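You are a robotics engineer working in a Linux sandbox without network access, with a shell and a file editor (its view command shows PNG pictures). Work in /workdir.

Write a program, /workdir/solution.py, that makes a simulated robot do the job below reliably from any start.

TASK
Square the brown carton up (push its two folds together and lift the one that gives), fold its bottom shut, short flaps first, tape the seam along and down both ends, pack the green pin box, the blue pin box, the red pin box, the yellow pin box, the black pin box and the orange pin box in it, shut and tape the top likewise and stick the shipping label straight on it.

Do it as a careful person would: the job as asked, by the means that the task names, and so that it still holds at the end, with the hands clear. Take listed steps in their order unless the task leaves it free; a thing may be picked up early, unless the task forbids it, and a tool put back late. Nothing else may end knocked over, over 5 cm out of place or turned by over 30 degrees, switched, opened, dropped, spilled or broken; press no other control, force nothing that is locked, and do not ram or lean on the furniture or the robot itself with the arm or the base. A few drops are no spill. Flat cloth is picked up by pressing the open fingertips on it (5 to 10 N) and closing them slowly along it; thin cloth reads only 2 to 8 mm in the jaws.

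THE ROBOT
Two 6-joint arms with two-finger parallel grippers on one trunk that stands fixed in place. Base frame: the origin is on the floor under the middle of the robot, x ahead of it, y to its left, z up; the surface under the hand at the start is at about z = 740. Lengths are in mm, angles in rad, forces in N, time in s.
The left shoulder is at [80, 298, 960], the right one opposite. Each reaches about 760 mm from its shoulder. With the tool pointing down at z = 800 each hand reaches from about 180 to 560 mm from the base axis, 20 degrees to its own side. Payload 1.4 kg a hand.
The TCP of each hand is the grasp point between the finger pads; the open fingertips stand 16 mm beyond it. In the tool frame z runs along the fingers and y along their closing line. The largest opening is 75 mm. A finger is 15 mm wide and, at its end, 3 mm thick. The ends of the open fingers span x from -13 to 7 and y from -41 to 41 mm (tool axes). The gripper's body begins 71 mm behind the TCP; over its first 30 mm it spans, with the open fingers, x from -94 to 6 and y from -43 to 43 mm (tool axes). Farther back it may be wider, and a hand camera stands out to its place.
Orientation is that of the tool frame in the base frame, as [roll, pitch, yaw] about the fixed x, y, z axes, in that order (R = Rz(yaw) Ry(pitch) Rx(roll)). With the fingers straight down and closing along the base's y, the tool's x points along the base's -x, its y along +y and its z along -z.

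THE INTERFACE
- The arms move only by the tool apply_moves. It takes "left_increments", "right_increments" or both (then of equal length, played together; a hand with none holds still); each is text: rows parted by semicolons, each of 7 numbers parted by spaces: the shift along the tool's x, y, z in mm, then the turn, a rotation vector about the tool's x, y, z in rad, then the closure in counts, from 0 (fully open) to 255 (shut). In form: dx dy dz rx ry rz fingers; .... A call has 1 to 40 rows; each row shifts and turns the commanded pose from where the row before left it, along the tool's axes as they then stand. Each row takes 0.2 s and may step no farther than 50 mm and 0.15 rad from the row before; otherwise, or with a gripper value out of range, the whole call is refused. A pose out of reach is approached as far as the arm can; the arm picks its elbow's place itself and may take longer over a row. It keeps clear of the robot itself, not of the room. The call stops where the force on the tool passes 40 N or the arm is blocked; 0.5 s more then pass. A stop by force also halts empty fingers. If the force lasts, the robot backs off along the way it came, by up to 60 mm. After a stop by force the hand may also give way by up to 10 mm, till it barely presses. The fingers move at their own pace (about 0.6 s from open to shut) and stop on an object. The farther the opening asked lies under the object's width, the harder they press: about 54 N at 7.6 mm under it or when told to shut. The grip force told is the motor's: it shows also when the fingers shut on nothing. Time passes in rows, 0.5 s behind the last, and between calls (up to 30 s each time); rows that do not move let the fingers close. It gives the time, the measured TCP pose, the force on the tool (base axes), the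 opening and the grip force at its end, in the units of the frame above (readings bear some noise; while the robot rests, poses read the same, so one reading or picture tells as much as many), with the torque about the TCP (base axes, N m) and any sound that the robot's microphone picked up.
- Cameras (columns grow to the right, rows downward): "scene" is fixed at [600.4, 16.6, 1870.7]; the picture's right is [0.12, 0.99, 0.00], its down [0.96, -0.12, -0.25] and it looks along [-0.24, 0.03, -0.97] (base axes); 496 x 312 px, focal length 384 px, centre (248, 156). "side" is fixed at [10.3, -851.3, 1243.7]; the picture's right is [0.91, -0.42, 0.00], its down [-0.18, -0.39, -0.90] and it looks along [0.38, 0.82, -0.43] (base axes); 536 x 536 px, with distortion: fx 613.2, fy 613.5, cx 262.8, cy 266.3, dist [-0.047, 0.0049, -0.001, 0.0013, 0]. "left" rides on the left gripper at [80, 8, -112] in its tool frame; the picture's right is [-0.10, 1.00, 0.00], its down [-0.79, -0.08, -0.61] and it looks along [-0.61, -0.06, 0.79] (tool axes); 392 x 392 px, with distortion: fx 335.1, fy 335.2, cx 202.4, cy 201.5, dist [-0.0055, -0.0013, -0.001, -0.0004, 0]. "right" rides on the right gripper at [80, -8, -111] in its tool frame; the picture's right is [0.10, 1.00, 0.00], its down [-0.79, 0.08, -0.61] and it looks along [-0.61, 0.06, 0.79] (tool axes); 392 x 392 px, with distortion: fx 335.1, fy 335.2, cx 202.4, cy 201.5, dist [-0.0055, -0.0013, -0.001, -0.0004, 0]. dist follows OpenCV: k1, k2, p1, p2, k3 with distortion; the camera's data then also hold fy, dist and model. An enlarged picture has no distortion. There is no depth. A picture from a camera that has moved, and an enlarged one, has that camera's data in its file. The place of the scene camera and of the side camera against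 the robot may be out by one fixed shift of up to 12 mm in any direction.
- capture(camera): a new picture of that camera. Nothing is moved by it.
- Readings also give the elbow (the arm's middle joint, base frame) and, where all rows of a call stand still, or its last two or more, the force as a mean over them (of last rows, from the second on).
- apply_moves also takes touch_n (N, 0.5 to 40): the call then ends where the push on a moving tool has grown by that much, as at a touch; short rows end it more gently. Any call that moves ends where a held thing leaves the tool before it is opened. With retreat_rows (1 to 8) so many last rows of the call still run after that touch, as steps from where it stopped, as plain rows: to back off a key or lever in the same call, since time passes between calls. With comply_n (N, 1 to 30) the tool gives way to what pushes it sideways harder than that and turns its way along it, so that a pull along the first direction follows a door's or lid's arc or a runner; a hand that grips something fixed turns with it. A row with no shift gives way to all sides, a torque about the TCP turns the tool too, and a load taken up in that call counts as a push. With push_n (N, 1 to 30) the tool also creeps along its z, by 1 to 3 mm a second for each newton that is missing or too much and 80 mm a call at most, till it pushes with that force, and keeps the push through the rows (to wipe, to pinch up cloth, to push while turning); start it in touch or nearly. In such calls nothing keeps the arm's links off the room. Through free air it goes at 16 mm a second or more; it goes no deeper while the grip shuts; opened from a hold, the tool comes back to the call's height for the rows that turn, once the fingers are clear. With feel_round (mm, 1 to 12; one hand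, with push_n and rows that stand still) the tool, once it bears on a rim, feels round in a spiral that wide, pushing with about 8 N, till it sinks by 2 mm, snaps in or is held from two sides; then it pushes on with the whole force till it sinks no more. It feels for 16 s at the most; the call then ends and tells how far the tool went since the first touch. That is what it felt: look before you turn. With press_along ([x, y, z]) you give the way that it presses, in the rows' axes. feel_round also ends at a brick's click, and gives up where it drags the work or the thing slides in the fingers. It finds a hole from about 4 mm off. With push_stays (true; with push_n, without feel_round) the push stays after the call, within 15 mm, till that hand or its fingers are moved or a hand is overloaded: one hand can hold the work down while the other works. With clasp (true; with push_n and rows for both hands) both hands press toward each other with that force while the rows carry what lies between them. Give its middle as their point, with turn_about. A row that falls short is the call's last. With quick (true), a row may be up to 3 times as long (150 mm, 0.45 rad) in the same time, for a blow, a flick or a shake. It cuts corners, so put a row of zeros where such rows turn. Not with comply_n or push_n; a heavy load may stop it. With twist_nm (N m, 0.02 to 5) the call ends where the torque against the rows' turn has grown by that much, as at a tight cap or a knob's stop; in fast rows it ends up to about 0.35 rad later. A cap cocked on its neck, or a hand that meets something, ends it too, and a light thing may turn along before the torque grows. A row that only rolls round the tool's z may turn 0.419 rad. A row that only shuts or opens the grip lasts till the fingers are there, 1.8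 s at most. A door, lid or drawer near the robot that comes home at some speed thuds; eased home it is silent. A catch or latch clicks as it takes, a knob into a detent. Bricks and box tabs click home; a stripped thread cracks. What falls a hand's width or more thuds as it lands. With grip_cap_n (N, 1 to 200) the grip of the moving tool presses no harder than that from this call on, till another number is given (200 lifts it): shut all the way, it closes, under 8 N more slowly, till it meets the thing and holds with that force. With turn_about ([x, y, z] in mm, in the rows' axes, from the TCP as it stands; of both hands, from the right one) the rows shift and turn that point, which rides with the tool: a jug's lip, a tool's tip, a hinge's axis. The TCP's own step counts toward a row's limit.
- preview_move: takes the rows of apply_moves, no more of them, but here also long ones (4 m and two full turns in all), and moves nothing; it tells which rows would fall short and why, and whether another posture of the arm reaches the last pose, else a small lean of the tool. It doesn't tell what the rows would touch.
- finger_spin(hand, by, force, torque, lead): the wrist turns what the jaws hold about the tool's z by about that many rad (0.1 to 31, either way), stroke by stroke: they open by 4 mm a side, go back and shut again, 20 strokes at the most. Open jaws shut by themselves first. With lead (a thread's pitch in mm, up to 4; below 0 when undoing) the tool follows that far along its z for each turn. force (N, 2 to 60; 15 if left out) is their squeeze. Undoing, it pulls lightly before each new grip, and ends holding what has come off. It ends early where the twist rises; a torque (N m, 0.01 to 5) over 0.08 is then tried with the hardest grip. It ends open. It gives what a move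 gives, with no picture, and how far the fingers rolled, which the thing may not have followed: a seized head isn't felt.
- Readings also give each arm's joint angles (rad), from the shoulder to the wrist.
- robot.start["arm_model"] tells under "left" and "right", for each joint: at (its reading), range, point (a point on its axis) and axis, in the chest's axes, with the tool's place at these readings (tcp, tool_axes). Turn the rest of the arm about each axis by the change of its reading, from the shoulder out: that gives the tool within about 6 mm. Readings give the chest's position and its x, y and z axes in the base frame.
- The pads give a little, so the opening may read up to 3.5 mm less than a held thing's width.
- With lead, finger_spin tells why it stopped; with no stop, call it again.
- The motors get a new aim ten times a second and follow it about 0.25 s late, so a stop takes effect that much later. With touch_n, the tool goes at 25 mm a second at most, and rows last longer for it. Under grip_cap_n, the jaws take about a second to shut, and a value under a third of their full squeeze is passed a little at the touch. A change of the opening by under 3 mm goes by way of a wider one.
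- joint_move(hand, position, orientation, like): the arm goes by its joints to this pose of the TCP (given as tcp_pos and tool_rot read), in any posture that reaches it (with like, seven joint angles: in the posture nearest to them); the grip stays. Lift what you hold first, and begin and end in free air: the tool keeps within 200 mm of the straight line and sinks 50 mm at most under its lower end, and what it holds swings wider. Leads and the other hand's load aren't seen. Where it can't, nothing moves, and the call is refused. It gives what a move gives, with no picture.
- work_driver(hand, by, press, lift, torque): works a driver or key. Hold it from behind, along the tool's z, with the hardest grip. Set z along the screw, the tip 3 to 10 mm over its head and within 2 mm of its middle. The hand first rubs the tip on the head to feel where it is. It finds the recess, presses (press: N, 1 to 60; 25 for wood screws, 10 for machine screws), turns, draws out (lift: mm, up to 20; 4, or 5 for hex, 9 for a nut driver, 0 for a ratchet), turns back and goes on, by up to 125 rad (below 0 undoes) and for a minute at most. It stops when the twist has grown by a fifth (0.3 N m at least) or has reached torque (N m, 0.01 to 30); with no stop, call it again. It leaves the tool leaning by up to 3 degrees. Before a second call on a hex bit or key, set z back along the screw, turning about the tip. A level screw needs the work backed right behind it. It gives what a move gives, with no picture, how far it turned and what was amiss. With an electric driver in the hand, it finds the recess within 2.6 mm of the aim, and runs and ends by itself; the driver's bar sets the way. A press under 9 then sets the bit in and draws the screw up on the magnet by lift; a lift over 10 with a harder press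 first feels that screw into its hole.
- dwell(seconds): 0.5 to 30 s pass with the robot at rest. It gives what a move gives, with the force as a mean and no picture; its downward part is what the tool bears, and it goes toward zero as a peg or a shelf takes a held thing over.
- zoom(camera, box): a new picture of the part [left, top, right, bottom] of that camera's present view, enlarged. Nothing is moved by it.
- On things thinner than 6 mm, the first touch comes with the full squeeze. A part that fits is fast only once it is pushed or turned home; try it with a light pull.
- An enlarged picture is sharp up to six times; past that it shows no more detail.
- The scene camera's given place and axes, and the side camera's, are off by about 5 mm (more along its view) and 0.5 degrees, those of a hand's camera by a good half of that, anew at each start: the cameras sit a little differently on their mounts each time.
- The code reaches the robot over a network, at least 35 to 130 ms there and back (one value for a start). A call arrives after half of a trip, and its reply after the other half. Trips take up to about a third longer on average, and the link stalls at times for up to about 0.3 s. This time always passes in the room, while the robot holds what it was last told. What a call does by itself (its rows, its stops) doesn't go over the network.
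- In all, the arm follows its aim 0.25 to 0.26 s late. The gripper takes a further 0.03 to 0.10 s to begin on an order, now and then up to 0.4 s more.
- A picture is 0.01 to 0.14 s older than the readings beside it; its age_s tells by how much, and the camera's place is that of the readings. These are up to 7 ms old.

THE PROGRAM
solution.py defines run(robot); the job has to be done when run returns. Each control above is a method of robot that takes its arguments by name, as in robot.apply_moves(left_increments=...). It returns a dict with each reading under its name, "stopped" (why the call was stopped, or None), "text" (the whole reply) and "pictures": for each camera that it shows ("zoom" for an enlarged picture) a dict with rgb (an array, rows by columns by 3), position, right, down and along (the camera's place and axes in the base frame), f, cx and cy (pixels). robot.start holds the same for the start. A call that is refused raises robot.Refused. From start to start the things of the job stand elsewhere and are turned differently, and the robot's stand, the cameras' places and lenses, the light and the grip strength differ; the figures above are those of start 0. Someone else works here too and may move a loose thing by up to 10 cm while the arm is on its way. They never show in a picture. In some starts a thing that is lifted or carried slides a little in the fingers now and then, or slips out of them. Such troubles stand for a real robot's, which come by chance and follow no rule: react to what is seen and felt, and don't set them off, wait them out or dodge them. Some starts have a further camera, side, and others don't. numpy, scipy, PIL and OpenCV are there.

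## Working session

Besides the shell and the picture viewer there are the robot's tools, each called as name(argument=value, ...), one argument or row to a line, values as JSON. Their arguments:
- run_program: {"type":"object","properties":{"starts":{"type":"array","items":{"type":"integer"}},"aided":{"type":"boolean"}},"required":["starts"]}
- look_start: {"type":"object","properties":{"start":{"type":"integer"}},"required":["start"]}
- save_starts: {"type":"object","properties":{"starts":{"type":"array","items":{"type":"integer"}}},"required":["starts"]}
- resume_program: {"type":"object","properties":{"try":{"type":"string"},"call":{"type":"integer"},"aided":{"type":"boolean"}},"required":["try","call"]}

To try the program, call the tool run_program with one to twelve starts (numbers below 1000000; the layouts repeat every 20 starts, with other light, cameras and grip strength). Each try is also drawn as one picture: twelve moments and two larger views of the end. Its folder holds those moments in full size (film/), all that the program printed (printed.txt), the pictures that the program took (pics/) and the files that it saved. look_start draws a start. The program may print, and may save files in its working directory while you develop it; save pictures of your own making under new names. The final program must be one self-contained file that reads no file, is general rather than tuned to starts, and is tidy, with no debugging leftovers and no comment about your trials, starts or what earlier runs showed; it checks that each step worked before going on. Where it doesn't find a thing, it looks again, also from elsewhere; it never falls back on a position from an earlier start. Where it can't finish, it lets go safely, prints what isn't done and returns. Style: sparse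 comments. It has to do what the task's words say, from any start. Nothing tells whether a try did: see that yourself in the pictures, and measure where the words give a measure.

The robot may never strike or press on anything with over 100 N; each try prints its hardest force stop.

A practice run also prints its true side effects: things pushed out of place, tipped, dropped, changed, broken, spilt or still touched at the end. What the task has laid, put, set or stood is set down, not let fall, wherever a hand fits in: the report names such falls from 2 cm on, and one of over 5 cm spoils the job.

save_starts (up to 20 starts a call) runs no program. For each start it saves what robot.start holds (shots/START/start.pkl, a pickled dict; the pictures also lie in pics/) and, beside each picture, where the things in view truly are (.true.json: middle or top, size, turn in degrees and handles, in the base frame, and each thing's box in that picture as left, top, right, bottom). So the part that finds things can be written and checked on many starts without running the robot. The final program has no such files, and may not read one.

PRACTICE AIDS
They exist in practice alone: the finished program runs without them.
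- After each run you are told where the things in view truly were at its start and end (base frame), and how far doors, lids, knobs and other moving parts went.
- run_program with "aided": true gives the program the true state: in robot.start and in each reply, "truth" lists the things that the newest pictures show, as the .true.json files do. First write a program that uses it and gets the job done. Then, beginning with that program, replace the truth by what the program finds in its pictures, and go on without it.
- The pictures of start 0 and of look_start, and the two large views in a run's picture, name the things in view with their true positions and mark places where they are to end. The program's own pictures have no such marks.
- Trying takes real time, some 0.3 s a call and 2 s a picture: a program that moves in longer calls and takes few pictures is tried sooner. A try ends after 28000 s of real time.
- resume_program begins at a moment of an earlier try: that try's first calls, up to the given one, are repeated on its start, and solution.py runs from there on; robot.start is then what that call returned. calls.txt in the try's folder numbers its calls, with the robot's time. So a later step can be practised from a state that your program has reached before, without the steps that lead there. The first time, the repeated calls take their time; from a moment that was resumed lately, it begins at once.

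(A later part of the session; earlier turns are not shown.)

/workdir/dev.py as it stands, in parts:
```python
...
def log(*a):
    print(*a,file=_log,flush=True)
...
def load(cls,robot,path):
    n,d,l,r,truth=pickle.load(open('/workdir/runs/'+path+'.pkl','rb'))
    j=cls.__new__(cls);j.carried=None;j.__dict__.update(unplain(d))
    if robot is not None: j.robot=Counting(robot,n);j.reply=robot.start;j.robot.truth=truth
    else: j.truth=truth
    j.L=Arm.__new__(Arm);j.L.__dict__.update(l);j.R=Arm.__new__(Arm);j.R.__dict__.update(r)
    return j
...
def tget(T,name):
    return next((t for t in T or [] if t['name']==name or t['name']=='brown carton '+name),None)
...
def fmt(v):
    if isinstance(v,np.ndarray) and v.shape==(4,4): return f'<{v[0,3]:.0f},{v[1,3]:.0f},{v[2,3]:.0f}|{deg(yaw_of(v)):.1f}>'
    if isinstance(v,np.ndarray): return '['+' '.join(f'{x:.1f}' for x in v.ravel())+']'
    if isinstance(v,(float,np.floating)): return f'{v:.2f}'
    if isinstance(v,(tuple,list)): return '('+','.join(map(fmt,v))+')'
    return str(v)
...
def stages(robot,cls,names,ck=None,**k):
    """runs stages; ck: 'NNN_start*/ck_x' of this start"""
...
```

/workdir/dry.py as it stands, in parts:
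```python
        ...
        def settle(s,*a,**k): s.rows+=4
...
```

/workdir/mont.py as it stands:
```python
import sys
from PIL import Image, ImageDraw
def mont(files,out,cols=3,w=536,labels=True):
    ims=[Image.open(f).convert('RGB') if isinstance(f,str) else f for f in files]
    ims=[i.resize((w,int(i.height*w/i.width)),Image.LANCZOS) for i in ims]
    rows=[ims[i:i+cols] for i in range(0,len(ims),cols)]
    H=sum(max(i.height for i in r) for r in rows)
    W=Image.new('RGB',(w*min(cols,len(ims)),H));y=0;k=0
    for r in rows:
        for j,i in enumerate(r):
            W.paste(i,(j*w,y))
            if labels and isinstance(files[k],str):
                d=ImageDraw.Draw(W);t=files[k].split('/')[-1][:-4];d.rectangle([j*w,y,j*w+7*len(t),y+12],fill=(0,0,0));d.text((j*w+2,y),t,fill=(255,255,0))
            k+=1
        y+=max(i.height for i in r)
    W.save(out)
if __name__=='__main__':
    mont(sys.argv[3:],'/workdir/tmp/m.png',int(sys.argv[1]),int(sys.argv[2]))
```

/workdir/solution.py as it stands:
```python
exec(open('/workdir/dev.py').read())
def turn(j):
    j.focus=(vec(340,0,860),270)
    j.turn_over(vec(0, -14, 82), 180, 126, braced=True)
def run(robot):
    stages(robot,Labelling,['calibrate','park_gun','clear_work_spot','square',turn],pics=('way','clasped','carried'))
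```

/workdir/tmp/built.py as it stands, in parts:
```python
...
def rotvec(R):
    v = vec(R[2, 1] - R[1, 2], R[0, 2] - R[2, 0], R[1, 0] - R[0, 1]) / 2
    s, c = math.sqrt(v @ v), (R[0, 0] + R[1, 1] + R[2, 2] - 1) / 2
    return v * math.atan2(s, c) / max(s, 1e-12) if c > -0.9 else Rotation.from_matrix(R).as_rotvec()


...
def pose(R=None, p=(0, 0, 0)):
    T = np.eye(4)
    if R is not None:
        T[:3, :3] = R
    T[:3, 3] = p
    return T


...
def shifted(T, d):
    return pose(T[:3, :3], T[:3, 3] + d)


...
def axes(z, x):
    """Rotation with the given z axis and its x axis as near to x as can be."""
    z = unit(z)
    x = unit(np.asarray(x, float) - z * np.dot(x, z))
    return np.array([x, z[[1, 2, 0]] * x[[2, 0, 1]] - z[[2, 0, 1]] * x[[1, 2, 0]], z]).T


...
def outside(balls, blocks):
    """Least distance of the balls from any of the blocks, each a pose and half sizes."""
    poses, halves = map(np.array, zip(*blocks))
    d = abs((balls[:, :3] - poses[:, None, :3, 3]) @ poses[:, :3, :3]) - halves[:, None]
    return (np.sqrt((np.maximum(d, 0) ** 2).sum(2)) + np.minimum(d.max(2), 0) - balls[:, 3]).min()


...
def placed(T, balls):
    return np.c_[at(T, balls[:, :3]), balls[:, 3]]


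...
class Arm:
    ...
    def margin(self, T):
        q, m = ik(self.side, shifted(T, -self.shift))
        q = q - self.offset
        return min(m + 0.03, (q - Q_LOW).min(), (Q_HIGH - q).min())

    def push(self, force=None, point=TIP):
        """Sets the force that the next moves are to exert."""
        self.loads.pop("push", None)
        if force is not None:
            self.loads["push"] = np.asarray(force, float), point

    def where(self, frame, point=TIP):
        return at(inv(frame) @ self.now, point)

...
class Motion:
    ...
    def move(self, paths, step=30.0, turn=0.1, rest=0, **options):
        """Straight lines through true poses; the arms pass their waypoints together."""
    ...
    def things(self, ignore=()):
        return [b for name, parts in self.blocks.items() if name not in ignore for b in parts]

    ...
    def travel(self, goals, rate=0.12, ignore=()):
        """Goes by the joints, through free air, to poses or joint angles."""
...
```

View /workdir/tmp/m.png

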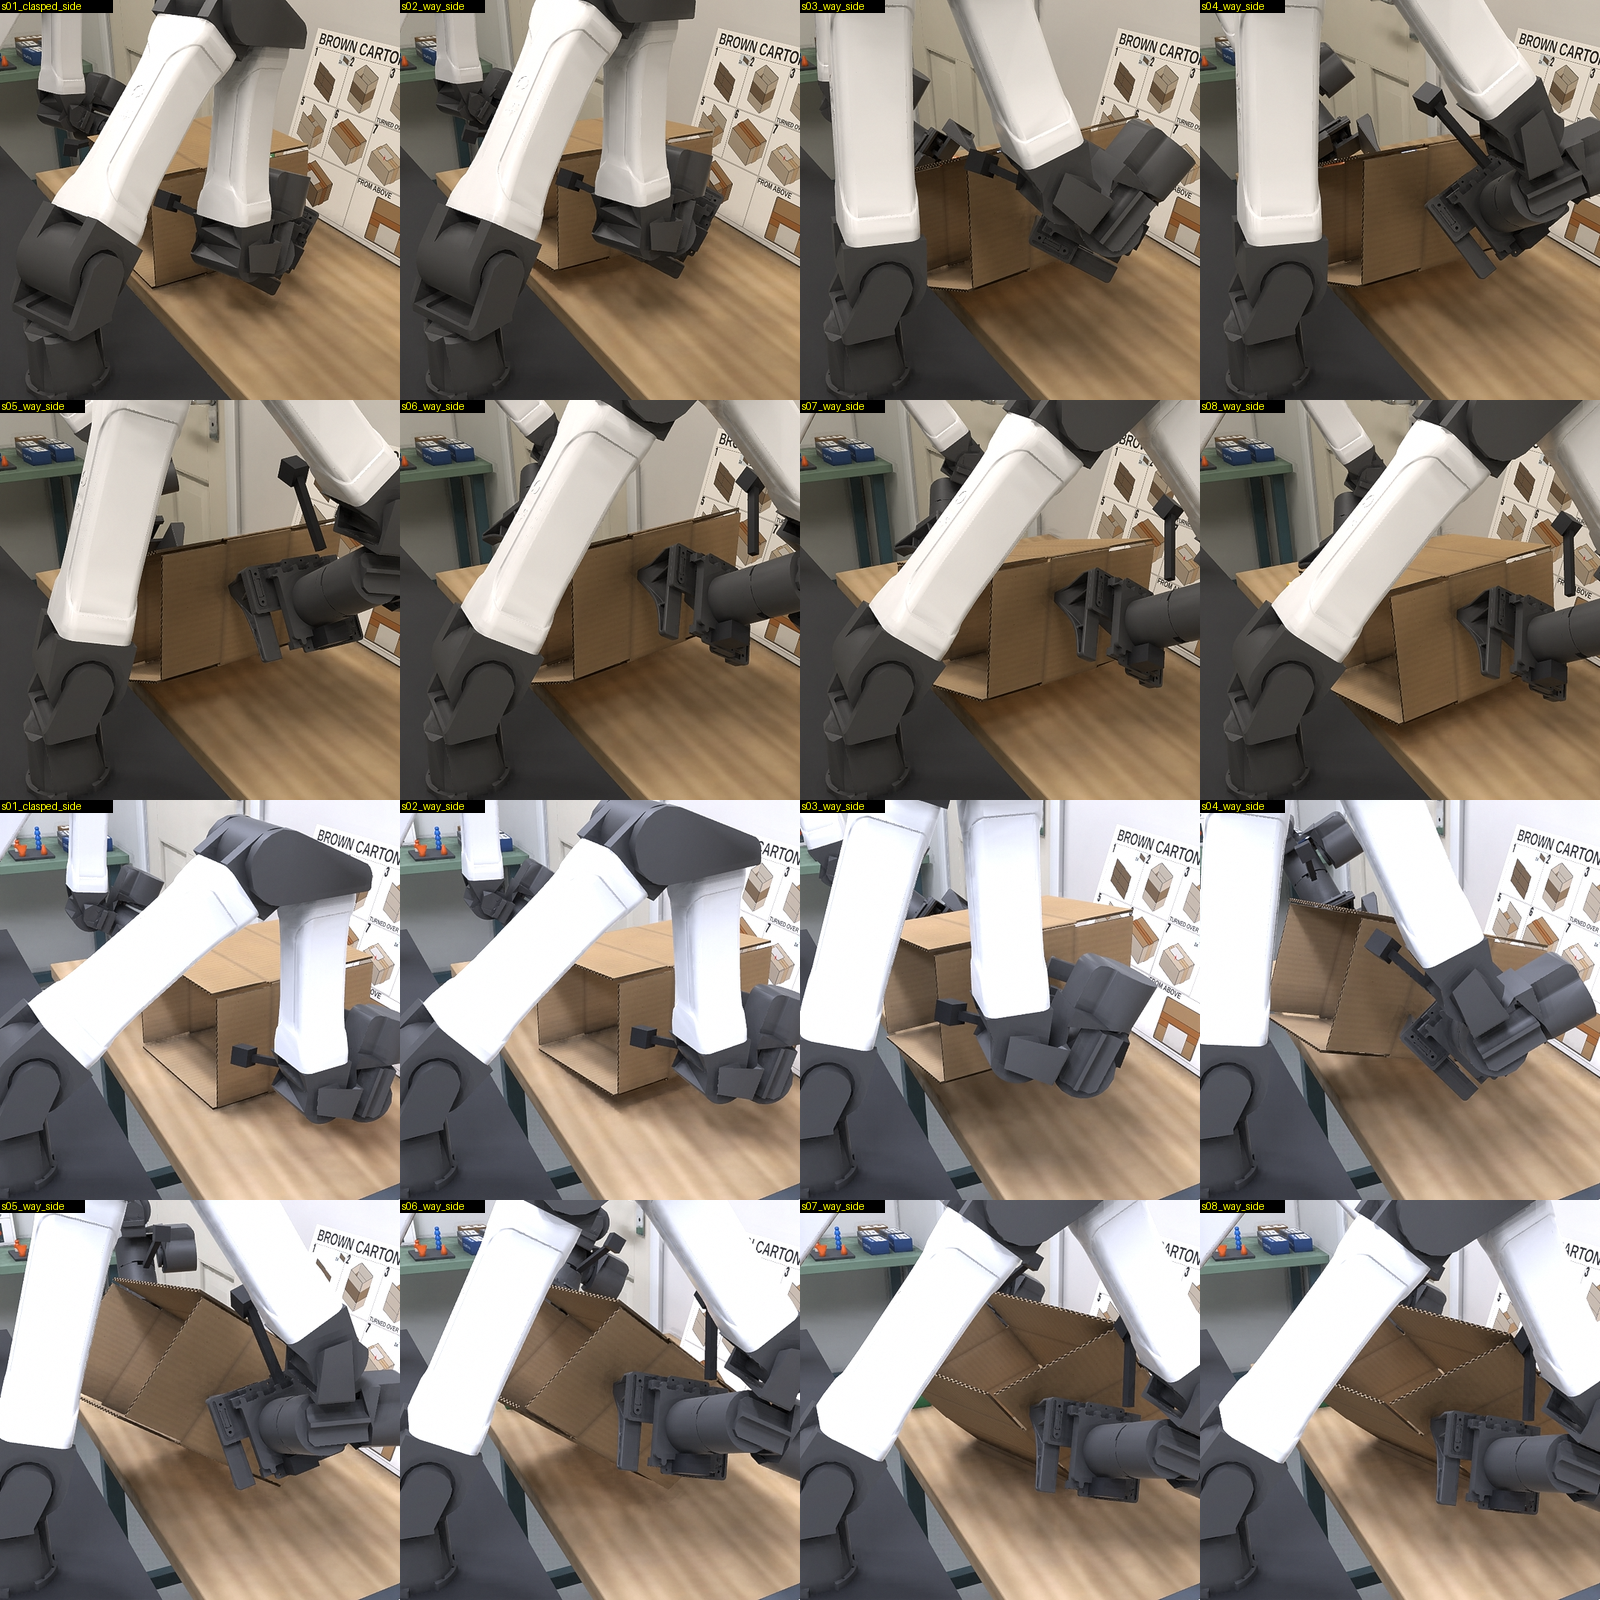

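```bash
cd /workdir; for k in 0 1 9 10; do echo == $k; tail -16 runs/054_start$k/log.txt | cut -c1-250 | grep -v " way [4567]"; done; ls runs/054_start1; sed -n 88,100p runs/054_start1/calls.txt | cut -c1-400
```

```text
== 0
160s #92 past 130 [0.0 -11.7 -7.8] [-1.3 -1.7 0.4] 
162s #93 past 140 [5.9 -12.0 10.7] [-1.4 -2.9 3.4] 
170s #97 locate 0 (0.35) <440,39,740|5.8> from <432,52,740|5.9> C[438, 59, 742] yaw-84 tilt0
CHECKPOINT square call 97 t 170.5
170s #97 clasp (45,55,-90) 0.53 
170s #97 clasp (27,70,90) 0.84 
181s #104 clasped [4.9 114.4 10.9] [0.4 -116.2 3.7] C[444, 24, 742] yaw-83 tilt0
183s #106 way 1 [-7.0 114.6 -18.4] [1.4 -115.7 -5.3] [0.4 6.2 -1.3] [1.1 -6.4 -1.7] [-0.6 4.9 -0.3] [0.4 0.2 0.1] C[439, 26, 752] yaw-80 tilt6 backW=98 leftW=82 rightW=82
186s #108 way 2 [-5.7 117.8 -23.2] [1.0 -110.6 -0.6] [1.3 6.3 0.0] [1.3 -3.7 -1.9] [1.0 6.7 0.4] [0.7 0.9 0.7] C[342, -32, 819] yaw-87 tilt9 backW=102 leftW=78 rightW=78
188s #110 way 3 [-1.8 114.5 -27.9] [-4.4 -111.1 2.3] [0.1 4.3 -2.5] [-1.2 -3.5 -0.8] [1.8 6.3 1.0] [1.5 0.6 1.8] C[313, -33, 820] yaw-84 tilt19 backW=104 leftW=76 rightW=76
195s #119 carried [-9.3 101.8 -9.5] [-7.2 -107.6 0.5] C[319, -12, 829] yaw-67 tilt45 backW=133 leftW=47 rightW=47
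CHECKPOINT turn call 121 t 198.3
== 1
140s #83 past 130 [1.0 -12.5 -7.4] [-1.7 -2.7 0.2] 
142s #84 past 140 [6.3 -9.1 12.0] [-1.4 -3.6 4.9] 
152s #88 locate 0 (0.35) <379,116,740|0.6> from <373,98,740|-0.2> C[383, 102, 742] yaw-89 tilt0 leftW=83
CHECKPOINT square call 88 t 151.6
152s #88 clasp (35,65,-90) 0.37 
152s #88 clasp (35,55,90) 0.21 
163s #95 clasped [14.7 122.2 5.6] [-3.6 -111.0 4.4] C[385, 106, 742] yaw-89 tilt0
165s #97 way 1 [6.4 117.1 -20.4] [3.9 -111.6 0.2] [2.7 7.8 6.1] [1.0 -7.0 -1.5] [3.0 1.5 1.9] [0.9 -0.3 -0.2] C[383, 101, 756] yaw-87 tilt6 backW=98 leftW=82 rightW=82
168s #99 way 2 [-17.2 115.1 -60.3] [-4.0 -105.7 4.0] [0.5 0.8 -2.8] [0.9 -1.5 0.9] [4.9 15.0 2.4] [1.4 0.2 2.4] C[336, -38, 782] yaw-84 tilt21 backW=114 leftW=66 rightW=66
170s #101 way 3 [-0.8 111.3 -54.8] [-6.9 -106.8 5.6] [-0.1 0.1 -0.5] [-2.0 -0.2 -0.7] [4.3 12.0 2.8] [1.4 -0.1 2.7] C[331, -32, 782] yaw-85 tilt21 backW=116 leftW=64 rightW=64
178s #110 carried [21.4 116.5 -41.1] [-7.1 -111.2 0.8] C[362, -52, 760] yaw-83 tilt9
CHECKPOINT turn call 112 t 181.1
== 9
179s #96 past 130 [2.0 -11.1 -7.3] [-0.5 -1.2 0.7] 
181s #97 past 140 [5.1 -7.2 12.0] [-2.0 -3.8 5.2] 
190s #101 locate 0 (0.34) <323,107,740|-1.0> from <318,82,740|0.9> C[325, 91, 742] yaw-91 tilt0 gun[472, -430, 769] yaw75 tilt0 leftW=84
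CHECKPOINT square call 101 t 190.3
190s #101 clasp (35,45,-90) 0.35 
190s #101 clasp (45,50,90) 0.02 
202s #106 clasped [1.9 117.4 1.7] [2.4 -117.9 6.1] C[332, 89, 742] yaw-91 tilt0
204s #108 way 1 [1.7 116.1 -1.4] [5.2 -116.8 -3.9] [0.1 7.0 -1.4] [1.5 -6.1 -1.4] [-0.3 -0.4 0.3] [-0.4 -0.2 -0.5] C[332, 89, 755] yaw-90 tilt7 backW=84 leftW=96 rightW=96
207s #110 way 2 [-5.1 107.6 2.3] [-4.0 -105.8 1.0] [1.0 1.6 -1.0] [0.0 -1.4 -1.2] [-1.0 -0.1 -2.0] [1.0 0.3 2.2] C[318, -39, 789] yaw-90 tilt25 backW=66 leftW=114 rightW=114
209s #112 way 3 [-6.3 106.4 3.0] [-5.2 -106.4 4.2] [-0.5 1.1 -0.6] [-0.2 -1.5 -0.9] [-0.4 -1.4 -2.6] [1.6 -0.7 2.9] C[299, -54, 797] yaw-97 tilt22 backW=66 leftW=114 rightW=114
217s #121 carried [-6.4 105.4 -0.7] [-15.1 -103.7 12.2] C[302, -80, 774] yaw-82 tilt16 backW=56 leftW=124
CHECKPOINT turn call 123 t 220.6
== 10
206s #126 past 130 [-5.3 -11.9 -6.4] [-1.1 -1.2 1.0] 
207s #127 past 140 [0.6 -6.2 11.6] [-0.9 -2.7 5.9] 
216s #131 locate 0 (0.32) <333,-40,740|-3.5> from <326,-60,740|-2.3> C[335, -42, 742] yaw-94 tilt0 rightW=82
CHECKPOINT square call 131 t 216.2
216s #131 clasp (45,50,-90) 0.53 
216s #131 clasp (27,60,90) 0.49 
227s #138 clasped [8.6 116.5 8.3] [0.4 -116.9 2.9] C[338, -50, 742] yaw-93 tilt0
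229s #140 way 1 [-3.9 118.1 -22.2] [0.4 -114.6 -1.2] [0.3 6.4 -1.8] [-0.3 -4.8 -1.2] [1.5 5.7 0.9] [0.4 0.0 0.1] C[336, -48, 755] yaw-93 tilt7 backW=98 leftW=83 rightW=82
231s #142 way 2 [-13.8 110.4 -23.9] [-1.7 -112.2 -1.8] [-0.3 2.7 -3.2] [1.6 -3.3 -1.8] [1.6 7.0 -1.8] [0.8 0.4 0.3] C[326, -29, 801] yaw-89 tilt18 backW=112 leftW=68 rightW=68
233s #144 way 3 [-14.1 106.5 -20.4] [-5.0 -109.6 2.1] [-1.4 0.5 -0.5] [1.0 -2.3 -0.5] [1.6 5.6 -2.4] [0.7 -0.3 1.8] C[302, -21, 786] yaw-82 tilt18 backW=113 leftW=67 rightW=67
240s #153 carried [-17.3 99.5 -9.5] [-10.6 -106.7 1.9] C[301, 72, 742] yaw-84 tilt0 backW=140 leftW=40 rightW=40
CHECKPOINT turn call 155 t 243.3
calls.txt
ck_calibrate.pkl
ck_clear_work_spot.pkl
ck_park_gun.pkl
ck_square.pkl
ck_turn.pkl
film
film.png
h_above_36.pkl
log.txt
pics
printed.txt
s01_clasped_side.png
s02_way_side.png
s03_way_side.png
s04_way_side.png
s05_way_side.png
s06_way_side.png
s07_way_side.png
s08_way_side.png
s09_carried_side.png
solution.py
v_88.pkl
88 151.7 s zoom
89 158.0 s apply_moves
90 159.0 s apply_moves
91 159.8 s apply_moves
92 160.6 s apply_moves
93 161.4 s apply_moves
94 163.3 s apply_moves
95 163.4 s zoom
96 164.7 s apply_moves
97 164.8 s zoom
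98 168.3 s apply_moves
99 168.3 s zoom
100 170.4 s apply_moves
```

```bash
cd /workdir; cat > t_br.py <<'E'
exec(open('/workdir/dev.py').read())
import re
def hand(arm, option, M, out=0.0, up=0.0):
    lean, pitch, roll = rad(option)
    R = ry(-pitch) @ axes(arm.side * Y * math.cos(lean) - Z * math.sin(lean), -X) @ rz(roll)
    return shifted(M @ tip([0, -arm.side * (115 + out), 0], R[:, 2], R[:, 0]), up * Z)
for run in ['054_start0','054_start1','054_start9','054_start10','054_start16','053_start2','053_start12','053_start15','053_start17','053_start18','053_start4','053_start7']:
    j=load(Labelling,None,run+'/ck_square')
    txt=open('runs/'+run+'/log.txt').read().split('CHECKPOINT square')[1]
    o=[eval(x) for x in re.findall(r'clasp (\(.*?\))',txt)[:2]]
    M=j.carton@pose(None,[0,-14,82])
    print(run,fmt(j.carton),re.findall(r'clasped.*',txt)[0][:50],re.findall(r'carried.*',txt)[0][:50])
    for arm,op in zip((j.L,j.R),o):
        T=hand(arm,op,M)
        H=placed(T,HULL);A=placed(T,HAND)
        Hc=placed(inv(M)@T,HULL)
        k=np.argmin(H[:,2]-H[:,3])
        print('  ',arm.name,op,'hull z',round(H[k,2]-H[k,3]-740),HULL[k],'hand z',round((A[:,2]-A[:,3]).min()-740),'wall',np.round(-arm.side*Hc[:,1]-Hc[:,3]-113)[[0,1,2,3,4,6,7,8]],'q',np.round(arm.ik(T),2).tolist(), 'other',round(outside(H,j.things(('table','carton')))))
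E
python3 t_br.py
```

```text
054_start0 <440,39,740|5.8> clasped [4.9 114.4 10.9] [0.4 -116.2 3.7] C[444, 2 carried [-9.3 101.8 -9.5] [-7.2 -107.6 0.5] C[319,
   left (45, 55, -90) hull z 24 [-80.  47. -62.  19.] hand z 53 wall [ 58.  50. 111. 145.  23.  17.  95.  36.] q [0.02, 0.67, 2.6, -1.16, 0.89, 1.66] other -6
   right (27, 70, 90) hull z 7 [-80. -47. -62.  19.] hand z 34 wall [ 61.  62. 129. 146.  68.  21.  89.  47.] q [0.07, 0.98, 2.15, -1.19, 0.44, 1.54] other 83
054_start1 <379,116,740|0.6> clasped [14.7 122.2 5.6] [-3.6 -111.0 4.4] C[385,  carried [21.4 116.5 -41.1] [-7.1 -111.2 0.8] C[362
   left (35, 65, -90) hull z 12 [-80.  47. -62.  19.] hand z 40 wall [ 61.  58. 123. 148.  49.  20.  93.  43.] q [-0.34, 0.73, 2.62, -0.95, 0.34, 1.14] other -18
   right (35, 55, 90) hull z 13 [-80. -47. -62.  19.] hand z 41 wall [ 61.  58. 123. 148.  49.  20.  93.  43.] q [0.39, 0.8, 2.57, -1.38, 0.94, 1.84] other 145
054_start9 <323,107,740|-1.0> clasped [1.9 117.4 1.7] [2.4 -117.9 6.1] C[332, 89 carried [-6.4 105.4 -0.7] [-15.1 -103.7 12.2] C[30
   left (35, 45, -90) hull z 15 [-80.  47. -62.  19.] hand z 42 wall [ 61.  58. 123. 148.  49.  20.  93.  43.] q [-0.39, 0.49, 2.66, -0.13, 0.42, 0.83] other 2
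   right (45, 50, 90) hull z 26 [-80. -47. -62.  19.] hand z 55 wall [ 58.  50. 111. 145.  23.  17.  95.  36.] q [0.57, 0.66, 2.83, -1.43, 1.28, 1.95] other 124
054_start10 <333,-40,740|-3.5> clasped [8.6 116.5 8.3] [0.4 -116.9 2.9] C[338, -5 carried [-17.3 99.5 -9.5] [-10.6 -106.7 1.9] C[301
   left (45, 50, -90) hull z 26 [-80.  47. -62.  19.] hand z 55 wall [ 58.  50. 111. 145.  23.  17.  95.  36.] q [0.31, 0.64, 2.8, -1.29, 0.99, 1.76] other -4
   right (27, 60, 90) hull z 4 [-80. -47. -62.  19.] hand z 32 wall [ 61.  62. 129. 146.  68.  21.  89.  47.] q [-0.19, 0.84, 2.71, -1.3, 0.37, 1.39] other 100
054_start16 <407,33,740|-5.8> clasped [0.4 116.1 3.9] [2.4 -114.2 3.5] C[414, 16 carried [-6.2 110.7 4.1] [-4.0 -115.2 2.1] C[268, 
   left (35, 70, -90) hull z 12 [-80.  47. -62.  19.] hand z 40 wall [ 61.  58. 123. 148.  49.  20.  93.  43.] q [-0.02, 0.9, 2.4, -1.31, 0.5, 1.49] other 19
   right (45, 55, 90) hull z 24 [-80. -47. -62.  19.] hand z 53 wall [ 58.  50. 111. 145.  23.  17.  95.  36.] q [0.23, 0.68, 2.78, -1.4, 1.07, 1.78] other 114
053_start2 <339,67,740|1.1> clasped [12.2 119.1 10.8] [-0.1 -113.3 5.1]  carried [-0.8 118.4 -33.5] [-6.0 -113.0 -1.7] C[32
   left (35, 60, -90) hull z 12 [-80.  47. -62.  19.] hand z 41 wall [ 61.  58. 123. 148.  49.  20.  93.  43.] q [-0.18, 0.79, 2.77, -1.32, 0.48, 1.4] other -18
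   right (35, 50, 90) hull z 14 [-80. -47. -62.  19.] hand z 41 wall [ 61.  58. 123. 148.  49.  20.  93.  43.] q [0.27, 0.76, 2.74, -1.4, 0.82, 1.79] other 77
053_start12 <366,127,740|-3.6> clasped [2.2 118.5 4.1] [-2.4 -115.3 5.6]  carried [-2.0 115.2 -1.9] [-4.8 -116.9 8.1] C[251,
   left (35, 65, -90) hull z 12 [-80.  47. -62.  19.] hand z 40 wall [ 61.  58. 123. 148.  49.  20.  93.  43.] q [-0.39, 0.72, 2.39, -0.39, 0.27, 0.81] other -3
   right (35, 55, 90) hull z 13 [-80. -47. -62.  19.] hand z 41 wall [ 61.  58. 123. 148.  49.  20.  93.  43.] q [0.49, 0.86, 2.58, -1.49, 1.1, 1.91] other 128
053_start15 <320,-79,740|6.7> clasped [-1.3 113.0 9.1] [1.6 -118.8 3.2]  carried [-6.8 115.4 -2.4] [-7.8 -115.3 4.4] C[245,
   left (35, 45, 90) hull z 51 [ -1. -35.   9.  10.] hand z 67 wall [  1.  30.  73.  46. 142.  -1.   1.  33.] q [0.9, 0.39, 2.91, -1.3, 1.49, -0.92] other 42
   right (35, 65, 90) hull z 12 [-80. -47. -62.  19.] hand z 40 wall [ 61.  58. 123. 148.  49.  20.  93.  43.] q [-0.33, 0.68, 2.55, -0.54, 0.27, 0.83] other 60
053_start17 <455,38,740|-1.5> clasped [1.6 115.9 2.6] [1.0 -115.9 4.6]  carried [-23.2 110.1 -1.9] [-25.9 -116.6 6.5] C[34
   left (35, 70, -90) hull z 12 [-80.  47. -62.  19.] hand z 40 wall [ 61.  58. 123. 148.  49.  20.  93.  43.] q [-0.07, 0.93, 2.25, -1.2, 0.52, 1.51] other -10
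   right (35, 70, 90) hull z 12 [-80. -47. -62.  19.] hand z 40 wall [ 61.  58. 123. 148.  49.  20.  93.  43.] q [0.13, 0.95, 2.34, -1.43, 0.76, 1.65] other 33
053_start18 <332,21,740|7.1> clasped [-0.3 117.6 0.2] [-0.1 -115.6 3.4]  carried [-5.0 116.5 -9.5] [-0.7 -116.0 1.9] C[290,
   left (35, 45, -90) hull z 15 [-80.  47. -62.  19.] hand z 42 wall [ 61.  58. 123. 148.  49.  20.  93.  43.] q [0.06, 0.73, 2.92, -1.44, 0.75, 1.76] other -15
   right (27, 65, 90) hull z 5 [-80. -47. -62.  19.] hand z 33 wall [ 61.  62. 129. 146.  68.  21.  89.  47.] q [0.01, 0.89, 2.53, -1.3, 0.38, 1.44] other 169
053_start4 <308,2,740|4.4> clasped [-4.1 114.4 5.3] [-2.2 -115.9 2.2]  carried [-7.2 112.6 -2.0] [-5.0 -115.2 3.5] C[241,
   left (35, 40, -90) hull z 17 [-80.  47. -62.  19.] hand z 42 wall [ 61.  58. 123. 148.  49.  20.  93.  43.] q [0.17, 0.71, 2.93, -1.4, 0.79, 1.84] other -11
   right (27, 60, 90) hull z 4 [-80. -47. -62.  19.] hand z 32 wall [ 61.  62. 129. 146.  68.  21.  89.  47.] q [-0.08, 0.8, 2.77, -1.25, 0.34, 1.33] other 75
053_start7 <383,-14,740|-5.5> clasped [-3.4 113.1 3.3] [3.1 -118.1 3.5]  carried [-9.9 113.6 -3.4] [-6.5 -115.0 2.1] C[251,
   left (35, 50, 90) hull z 48 [ -1. -35.   9.  10.] hand z 66 wall [  1.  30.  73.  46. 142.  -1.   1.  33.] q [0.33, 0.46, 2.71, -1.06, 0.8, -1.36] other 58
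   right (35, 55, 90) hull z 13 [-80. -47. -62.  19.] hand z 41 wall [ 61.  58. 123. 148.  49.  20.  93.  43.] q [-0.07, 0.75, 2.73, -1.32, 0.63, 1.6] other 133
```

```bash
cd /workdir; python3 mont.py 3 530 runs/054_start9/s01*.png runs/054_start9/s02*.png runs/054_start9/s03*.png $(ls runs/054_start16/s*_clasped*.png) $(ls runs/054_start16/s*_way*.png | head -2)
```

```text
(no output)
```

View /workdir/tmp/m.png

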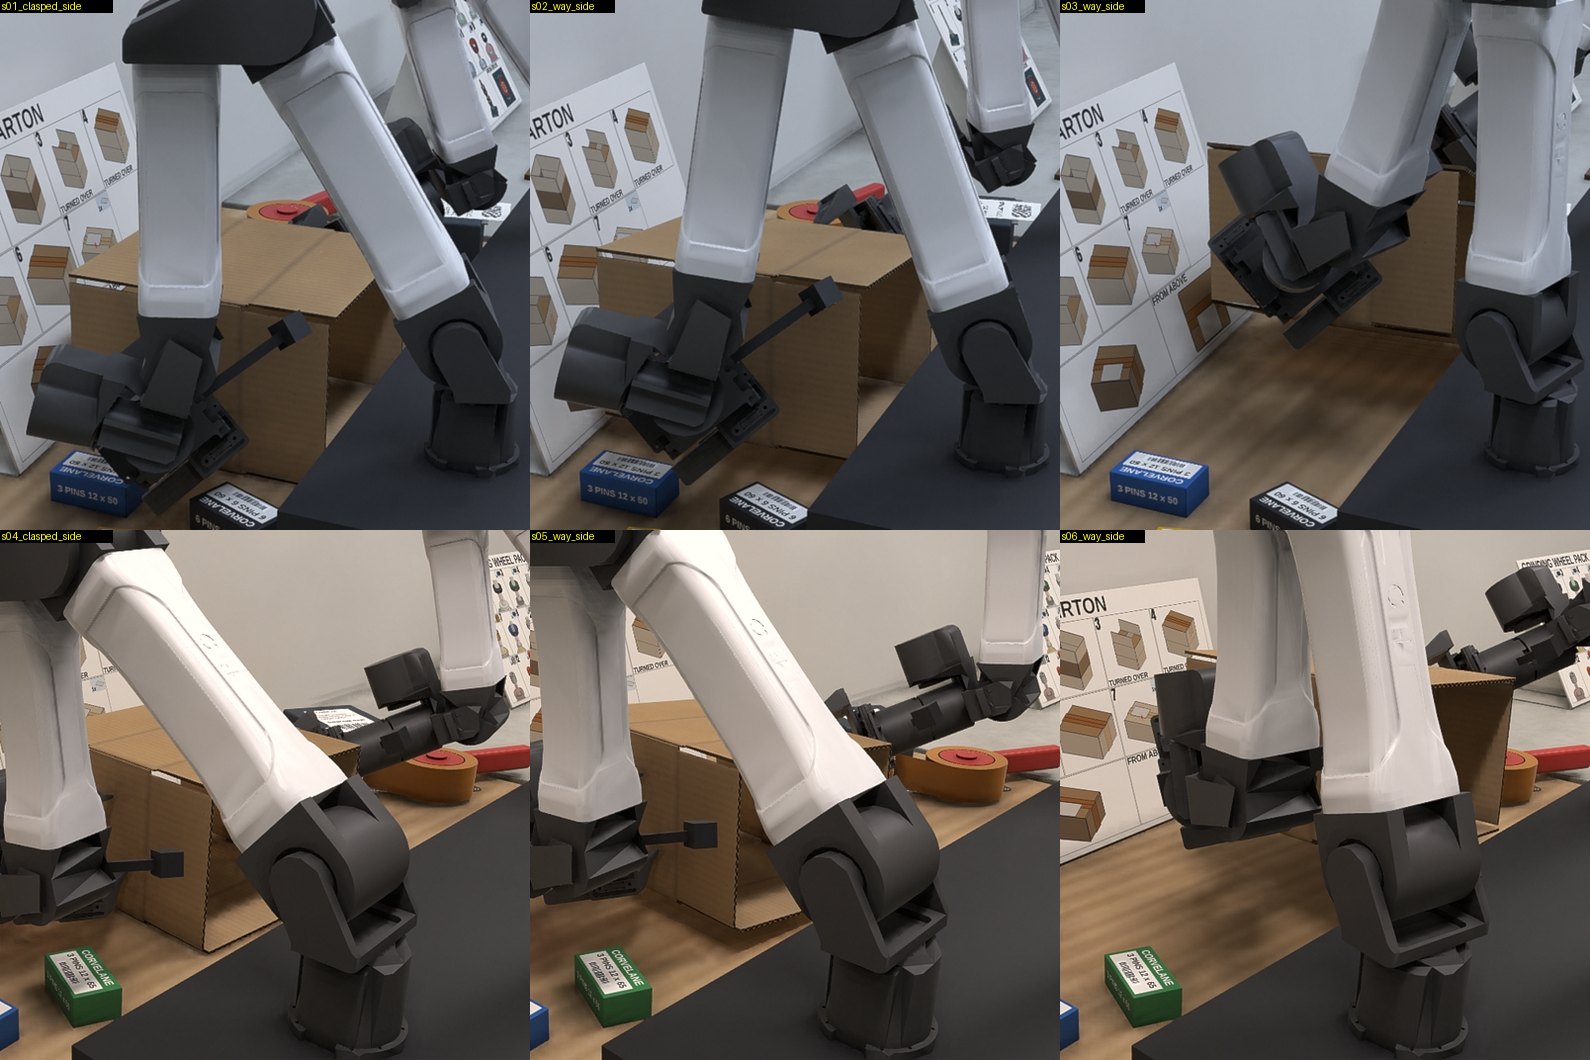

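```bash
cd /workdir
cat > solution.py <<'E'
exec(open('/workdir/dev.py').read())
def tr(j):
    T=j.robot.capture(camera='scene').get('truth')
    c=tget(T,'brown carton');w=tget(T,'left wall') or tget(T,'back wall')
    return f"{[round(v) for v in c['centre']] if c else None} tilt {c and c['tilt']} "+' '.join(f"{t['name'].split()[2]}={t['now']:.0f}" for t in T if 'wall' in t['name'] and 'now' in t)
def test(j):
    arms=j.L,j.R
    def hand(arm, option, M, out=0.0, up=0.0):
        lean, pitch, roll = rad(option)
        R = ry(-pitch) @ axes(arm.side * Y * math.cos(lean) - Z * math.sin(lean), -X) @ rz(roll)
        return shifted(M @ tip([0, -arm.side * (115 + out), 0], R[:, 2], R[:, 0]), up * Z)
    j.L.fingers=j.R.fingers=0
    first=True
    for z,lo,ro,f,steps in ((82,(35,45,-90),(45,50,90),6,(5,10,15,20,30,45)),(112,(35,45,-90),(45,50,90),6,(30,60)),(112,(35,45,-90),(35,50,90),6,(30,60)),(112,(35,45,-90),(45,50,90),9,(30,60)),(112,(45,45,-90),(35,50,90),6,(30,60))):
        M=j.carton@pose(None,[0,-14,z]);o={j.L:lo,j.R:ro}
        H=lambda *a:{arm:hand(arm,o[arm],M,*a) for arm in arms}
        if first: j.travel(H(36,30))
        else: j.move(H(36,30))
        first=False
        j.move(H(22));j.settle(*arms)
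        log('VARIANT',z,lo,ro,f,tr(j),[round(a.margin(hand(a,o[a],M)),2) for a in arms])
        for arm in arms: arm.push(M[:3,1]*arm.side*f+0.6*Z)
        j.move(H(0),step=5,rest=2)
        for up in (0,)+steps+(0,):
            j.move(H(0,up),step=14)
            log('  ',up,*[fmt(a.where(M)) for a in arms],*[fmt(a.force) for a in arms],*(fmt(deg(M[:3,:3].T@rotvec(a.now[:3,:3]@a.aim[:3,:3].T))) for a in arms),tr(j))
        for arm in arms: arm.push()
        j.move(H(22),step=7)
def run(robot):
    stages(robot,Labelling,[test],'054_start9/ck_square')
E
```

```text
(no output)
```

resume_program(
  try="054_start9",
  call=101,
  aided=true,
)

```text
start 9: the program ran to its end; ended at 264 s after 84 calls; force stops 0; side effects: none; picture: runs/055_start9/film.png
truly, at the start (base frame, mm): brown carton middle [302.0, 130.0, 742.0], turned -90.0 degrees; pin box middle [315.0, 465.0, 755.0], turned -4.0 degrees; brown carton inside top [260.0, 130.0, 823.0], turned -90.0 degrees; pin box middle [385.0, 287.0, 755.0], turned 0.0 degrees; pin box middle [436.0, 457.0, 755.0], turned 110.0 degrees; pin box middle [298.0, 385.0, 755.0], turned 14.0 degrees; pin box middle [250.0, 300.0, 755.0], turned -20.0 degrees; pin box middle [521.0, 387.0, 755.0], turned -75.0 degrees; shipping label middle [246.0, -429.0, 815.0], turned -80.0 degrees; brown carton back wall middle [301.0, -30.0, 751.0], turned to 178.0 degrees (shut 90.0, open 0.0); brown carton back bottom flap middle [212.0, -29.0, 751.0], turned to 0.0 degrees (shut 90.0, open 0.0); brown carton front bottom flap middle [213.0, 131.0, 742.0], turned to 0.0 degrees (shut 90.0, open 0.0); brown carton left wall middle [302.0, 160.0, 748.0], turned to 2.0 degrees (shut 90.0, open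 0.0); brown carton left bottom flap middle [217.0, 161.0, 748.0], turned to 0.0 degrees (shut 90.0, open 0.0); brown carton back top flap middle [390.0, -30.0, 751.0], turned to 0.0 degrees (shut 90.0, open 0.0); brown carton front top flap middle [391.0, 130.0, 742.0], turned to 0.0 degrees (shut 90.0, open 0.0)
truly, at the end (base frame, mm): brown carton middle [343.0, 99.0, 742.0], turned -87.0 degrees; pin box middle [315.0, 465.0, 755.0], turned -4.0 degrees; brown carton inside top [301.0, 96.0, 823.0], turned -87.0 degrees; pin box middle [385.0, 287.0, 755.0], turned 0.0 degrees; pin box middle [436.0, 457.0, 755.0], turned 110.0 degrees; pin box middle [298.0, 385.0, 755.0], turned 14.0 degrees; pin box middle [247.0, 296.0, 755.0], turned -25.0 degrees; pin box middle [521.0, 387.0, 755.0], turned -75.0 degrees; shipping label middle [246.0, -429.0, 815.0], turned -80.0 degrees; brown carton left wall middle [337.0, 201.0, 823.0], turned to 83.5 degrees (shut 90.0, open 0.0); brown carton right wall middle [350.0, -22.0, 823.0], turned to 83.5 degrees (shut 90.0, open 0.0); brown carton right bottom flap middle [265.0, -26.0, 823.0], turned to 1.4 degrees (shut 90.0, open 0.0); brown carton left bottom flap middle [253.0, 196.0, 823.0], turned to 0.0 degrees (shut 90.0, open 0.0); brown carton left top flap middle [422.0, 206.0, 823.0], turned to 0.0 degrees (shut 90.0, open 0.0); brown carton right top flap middle [435.0, -17.0, 823.0], turned to 0.0 degrees (shut 90.0, open 0.0); brown carton back wall middle [344.0, 81.0, 904.0], turned to 96.5 degrees (shut 90.0, open 0.0)
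truly, parts that move: brown carton back wall turns from 90 (shut) to 0 (open) degrees: 178 at the start, 45 to 178 on the way, 96.5 at the end; brown carton back bottom flap turns from 90 (shut) to 0 (open) degrees: 0 at the start, 0 to 0 on the way, 0 at the end; brown carton front bottom flap turns from 90 (shut) to 0 (open) degrees: 0 at the start, 0 to 1.1 on the way, 1.1 at the end; brown carton left wall turns from 90 (shut) to 0 (open) degrees: 2 at the start, 2 to 135 on the way, 83.5 at the end; brown carton left bottom flap turns from 90 (shut) to 0 (open) degrees: 0 at the start, 0 to 0 on the way, 0 at the end; brown carton back top flap turns from 90 (shut) to 0 (open) degrees: 0 at the start, 0 to 0 on the way, 0 at the end; brown carton front top flap turns from 90 (shut) to 0 (open) degrees: 0 at the start, 0 to 0.6 on the way, 0.6 at the end; brown carton left top flap turns from 90 (shut) to 0 (open) degrees: 0 at the start, 0 to 0 on the way, 0 at the end
```

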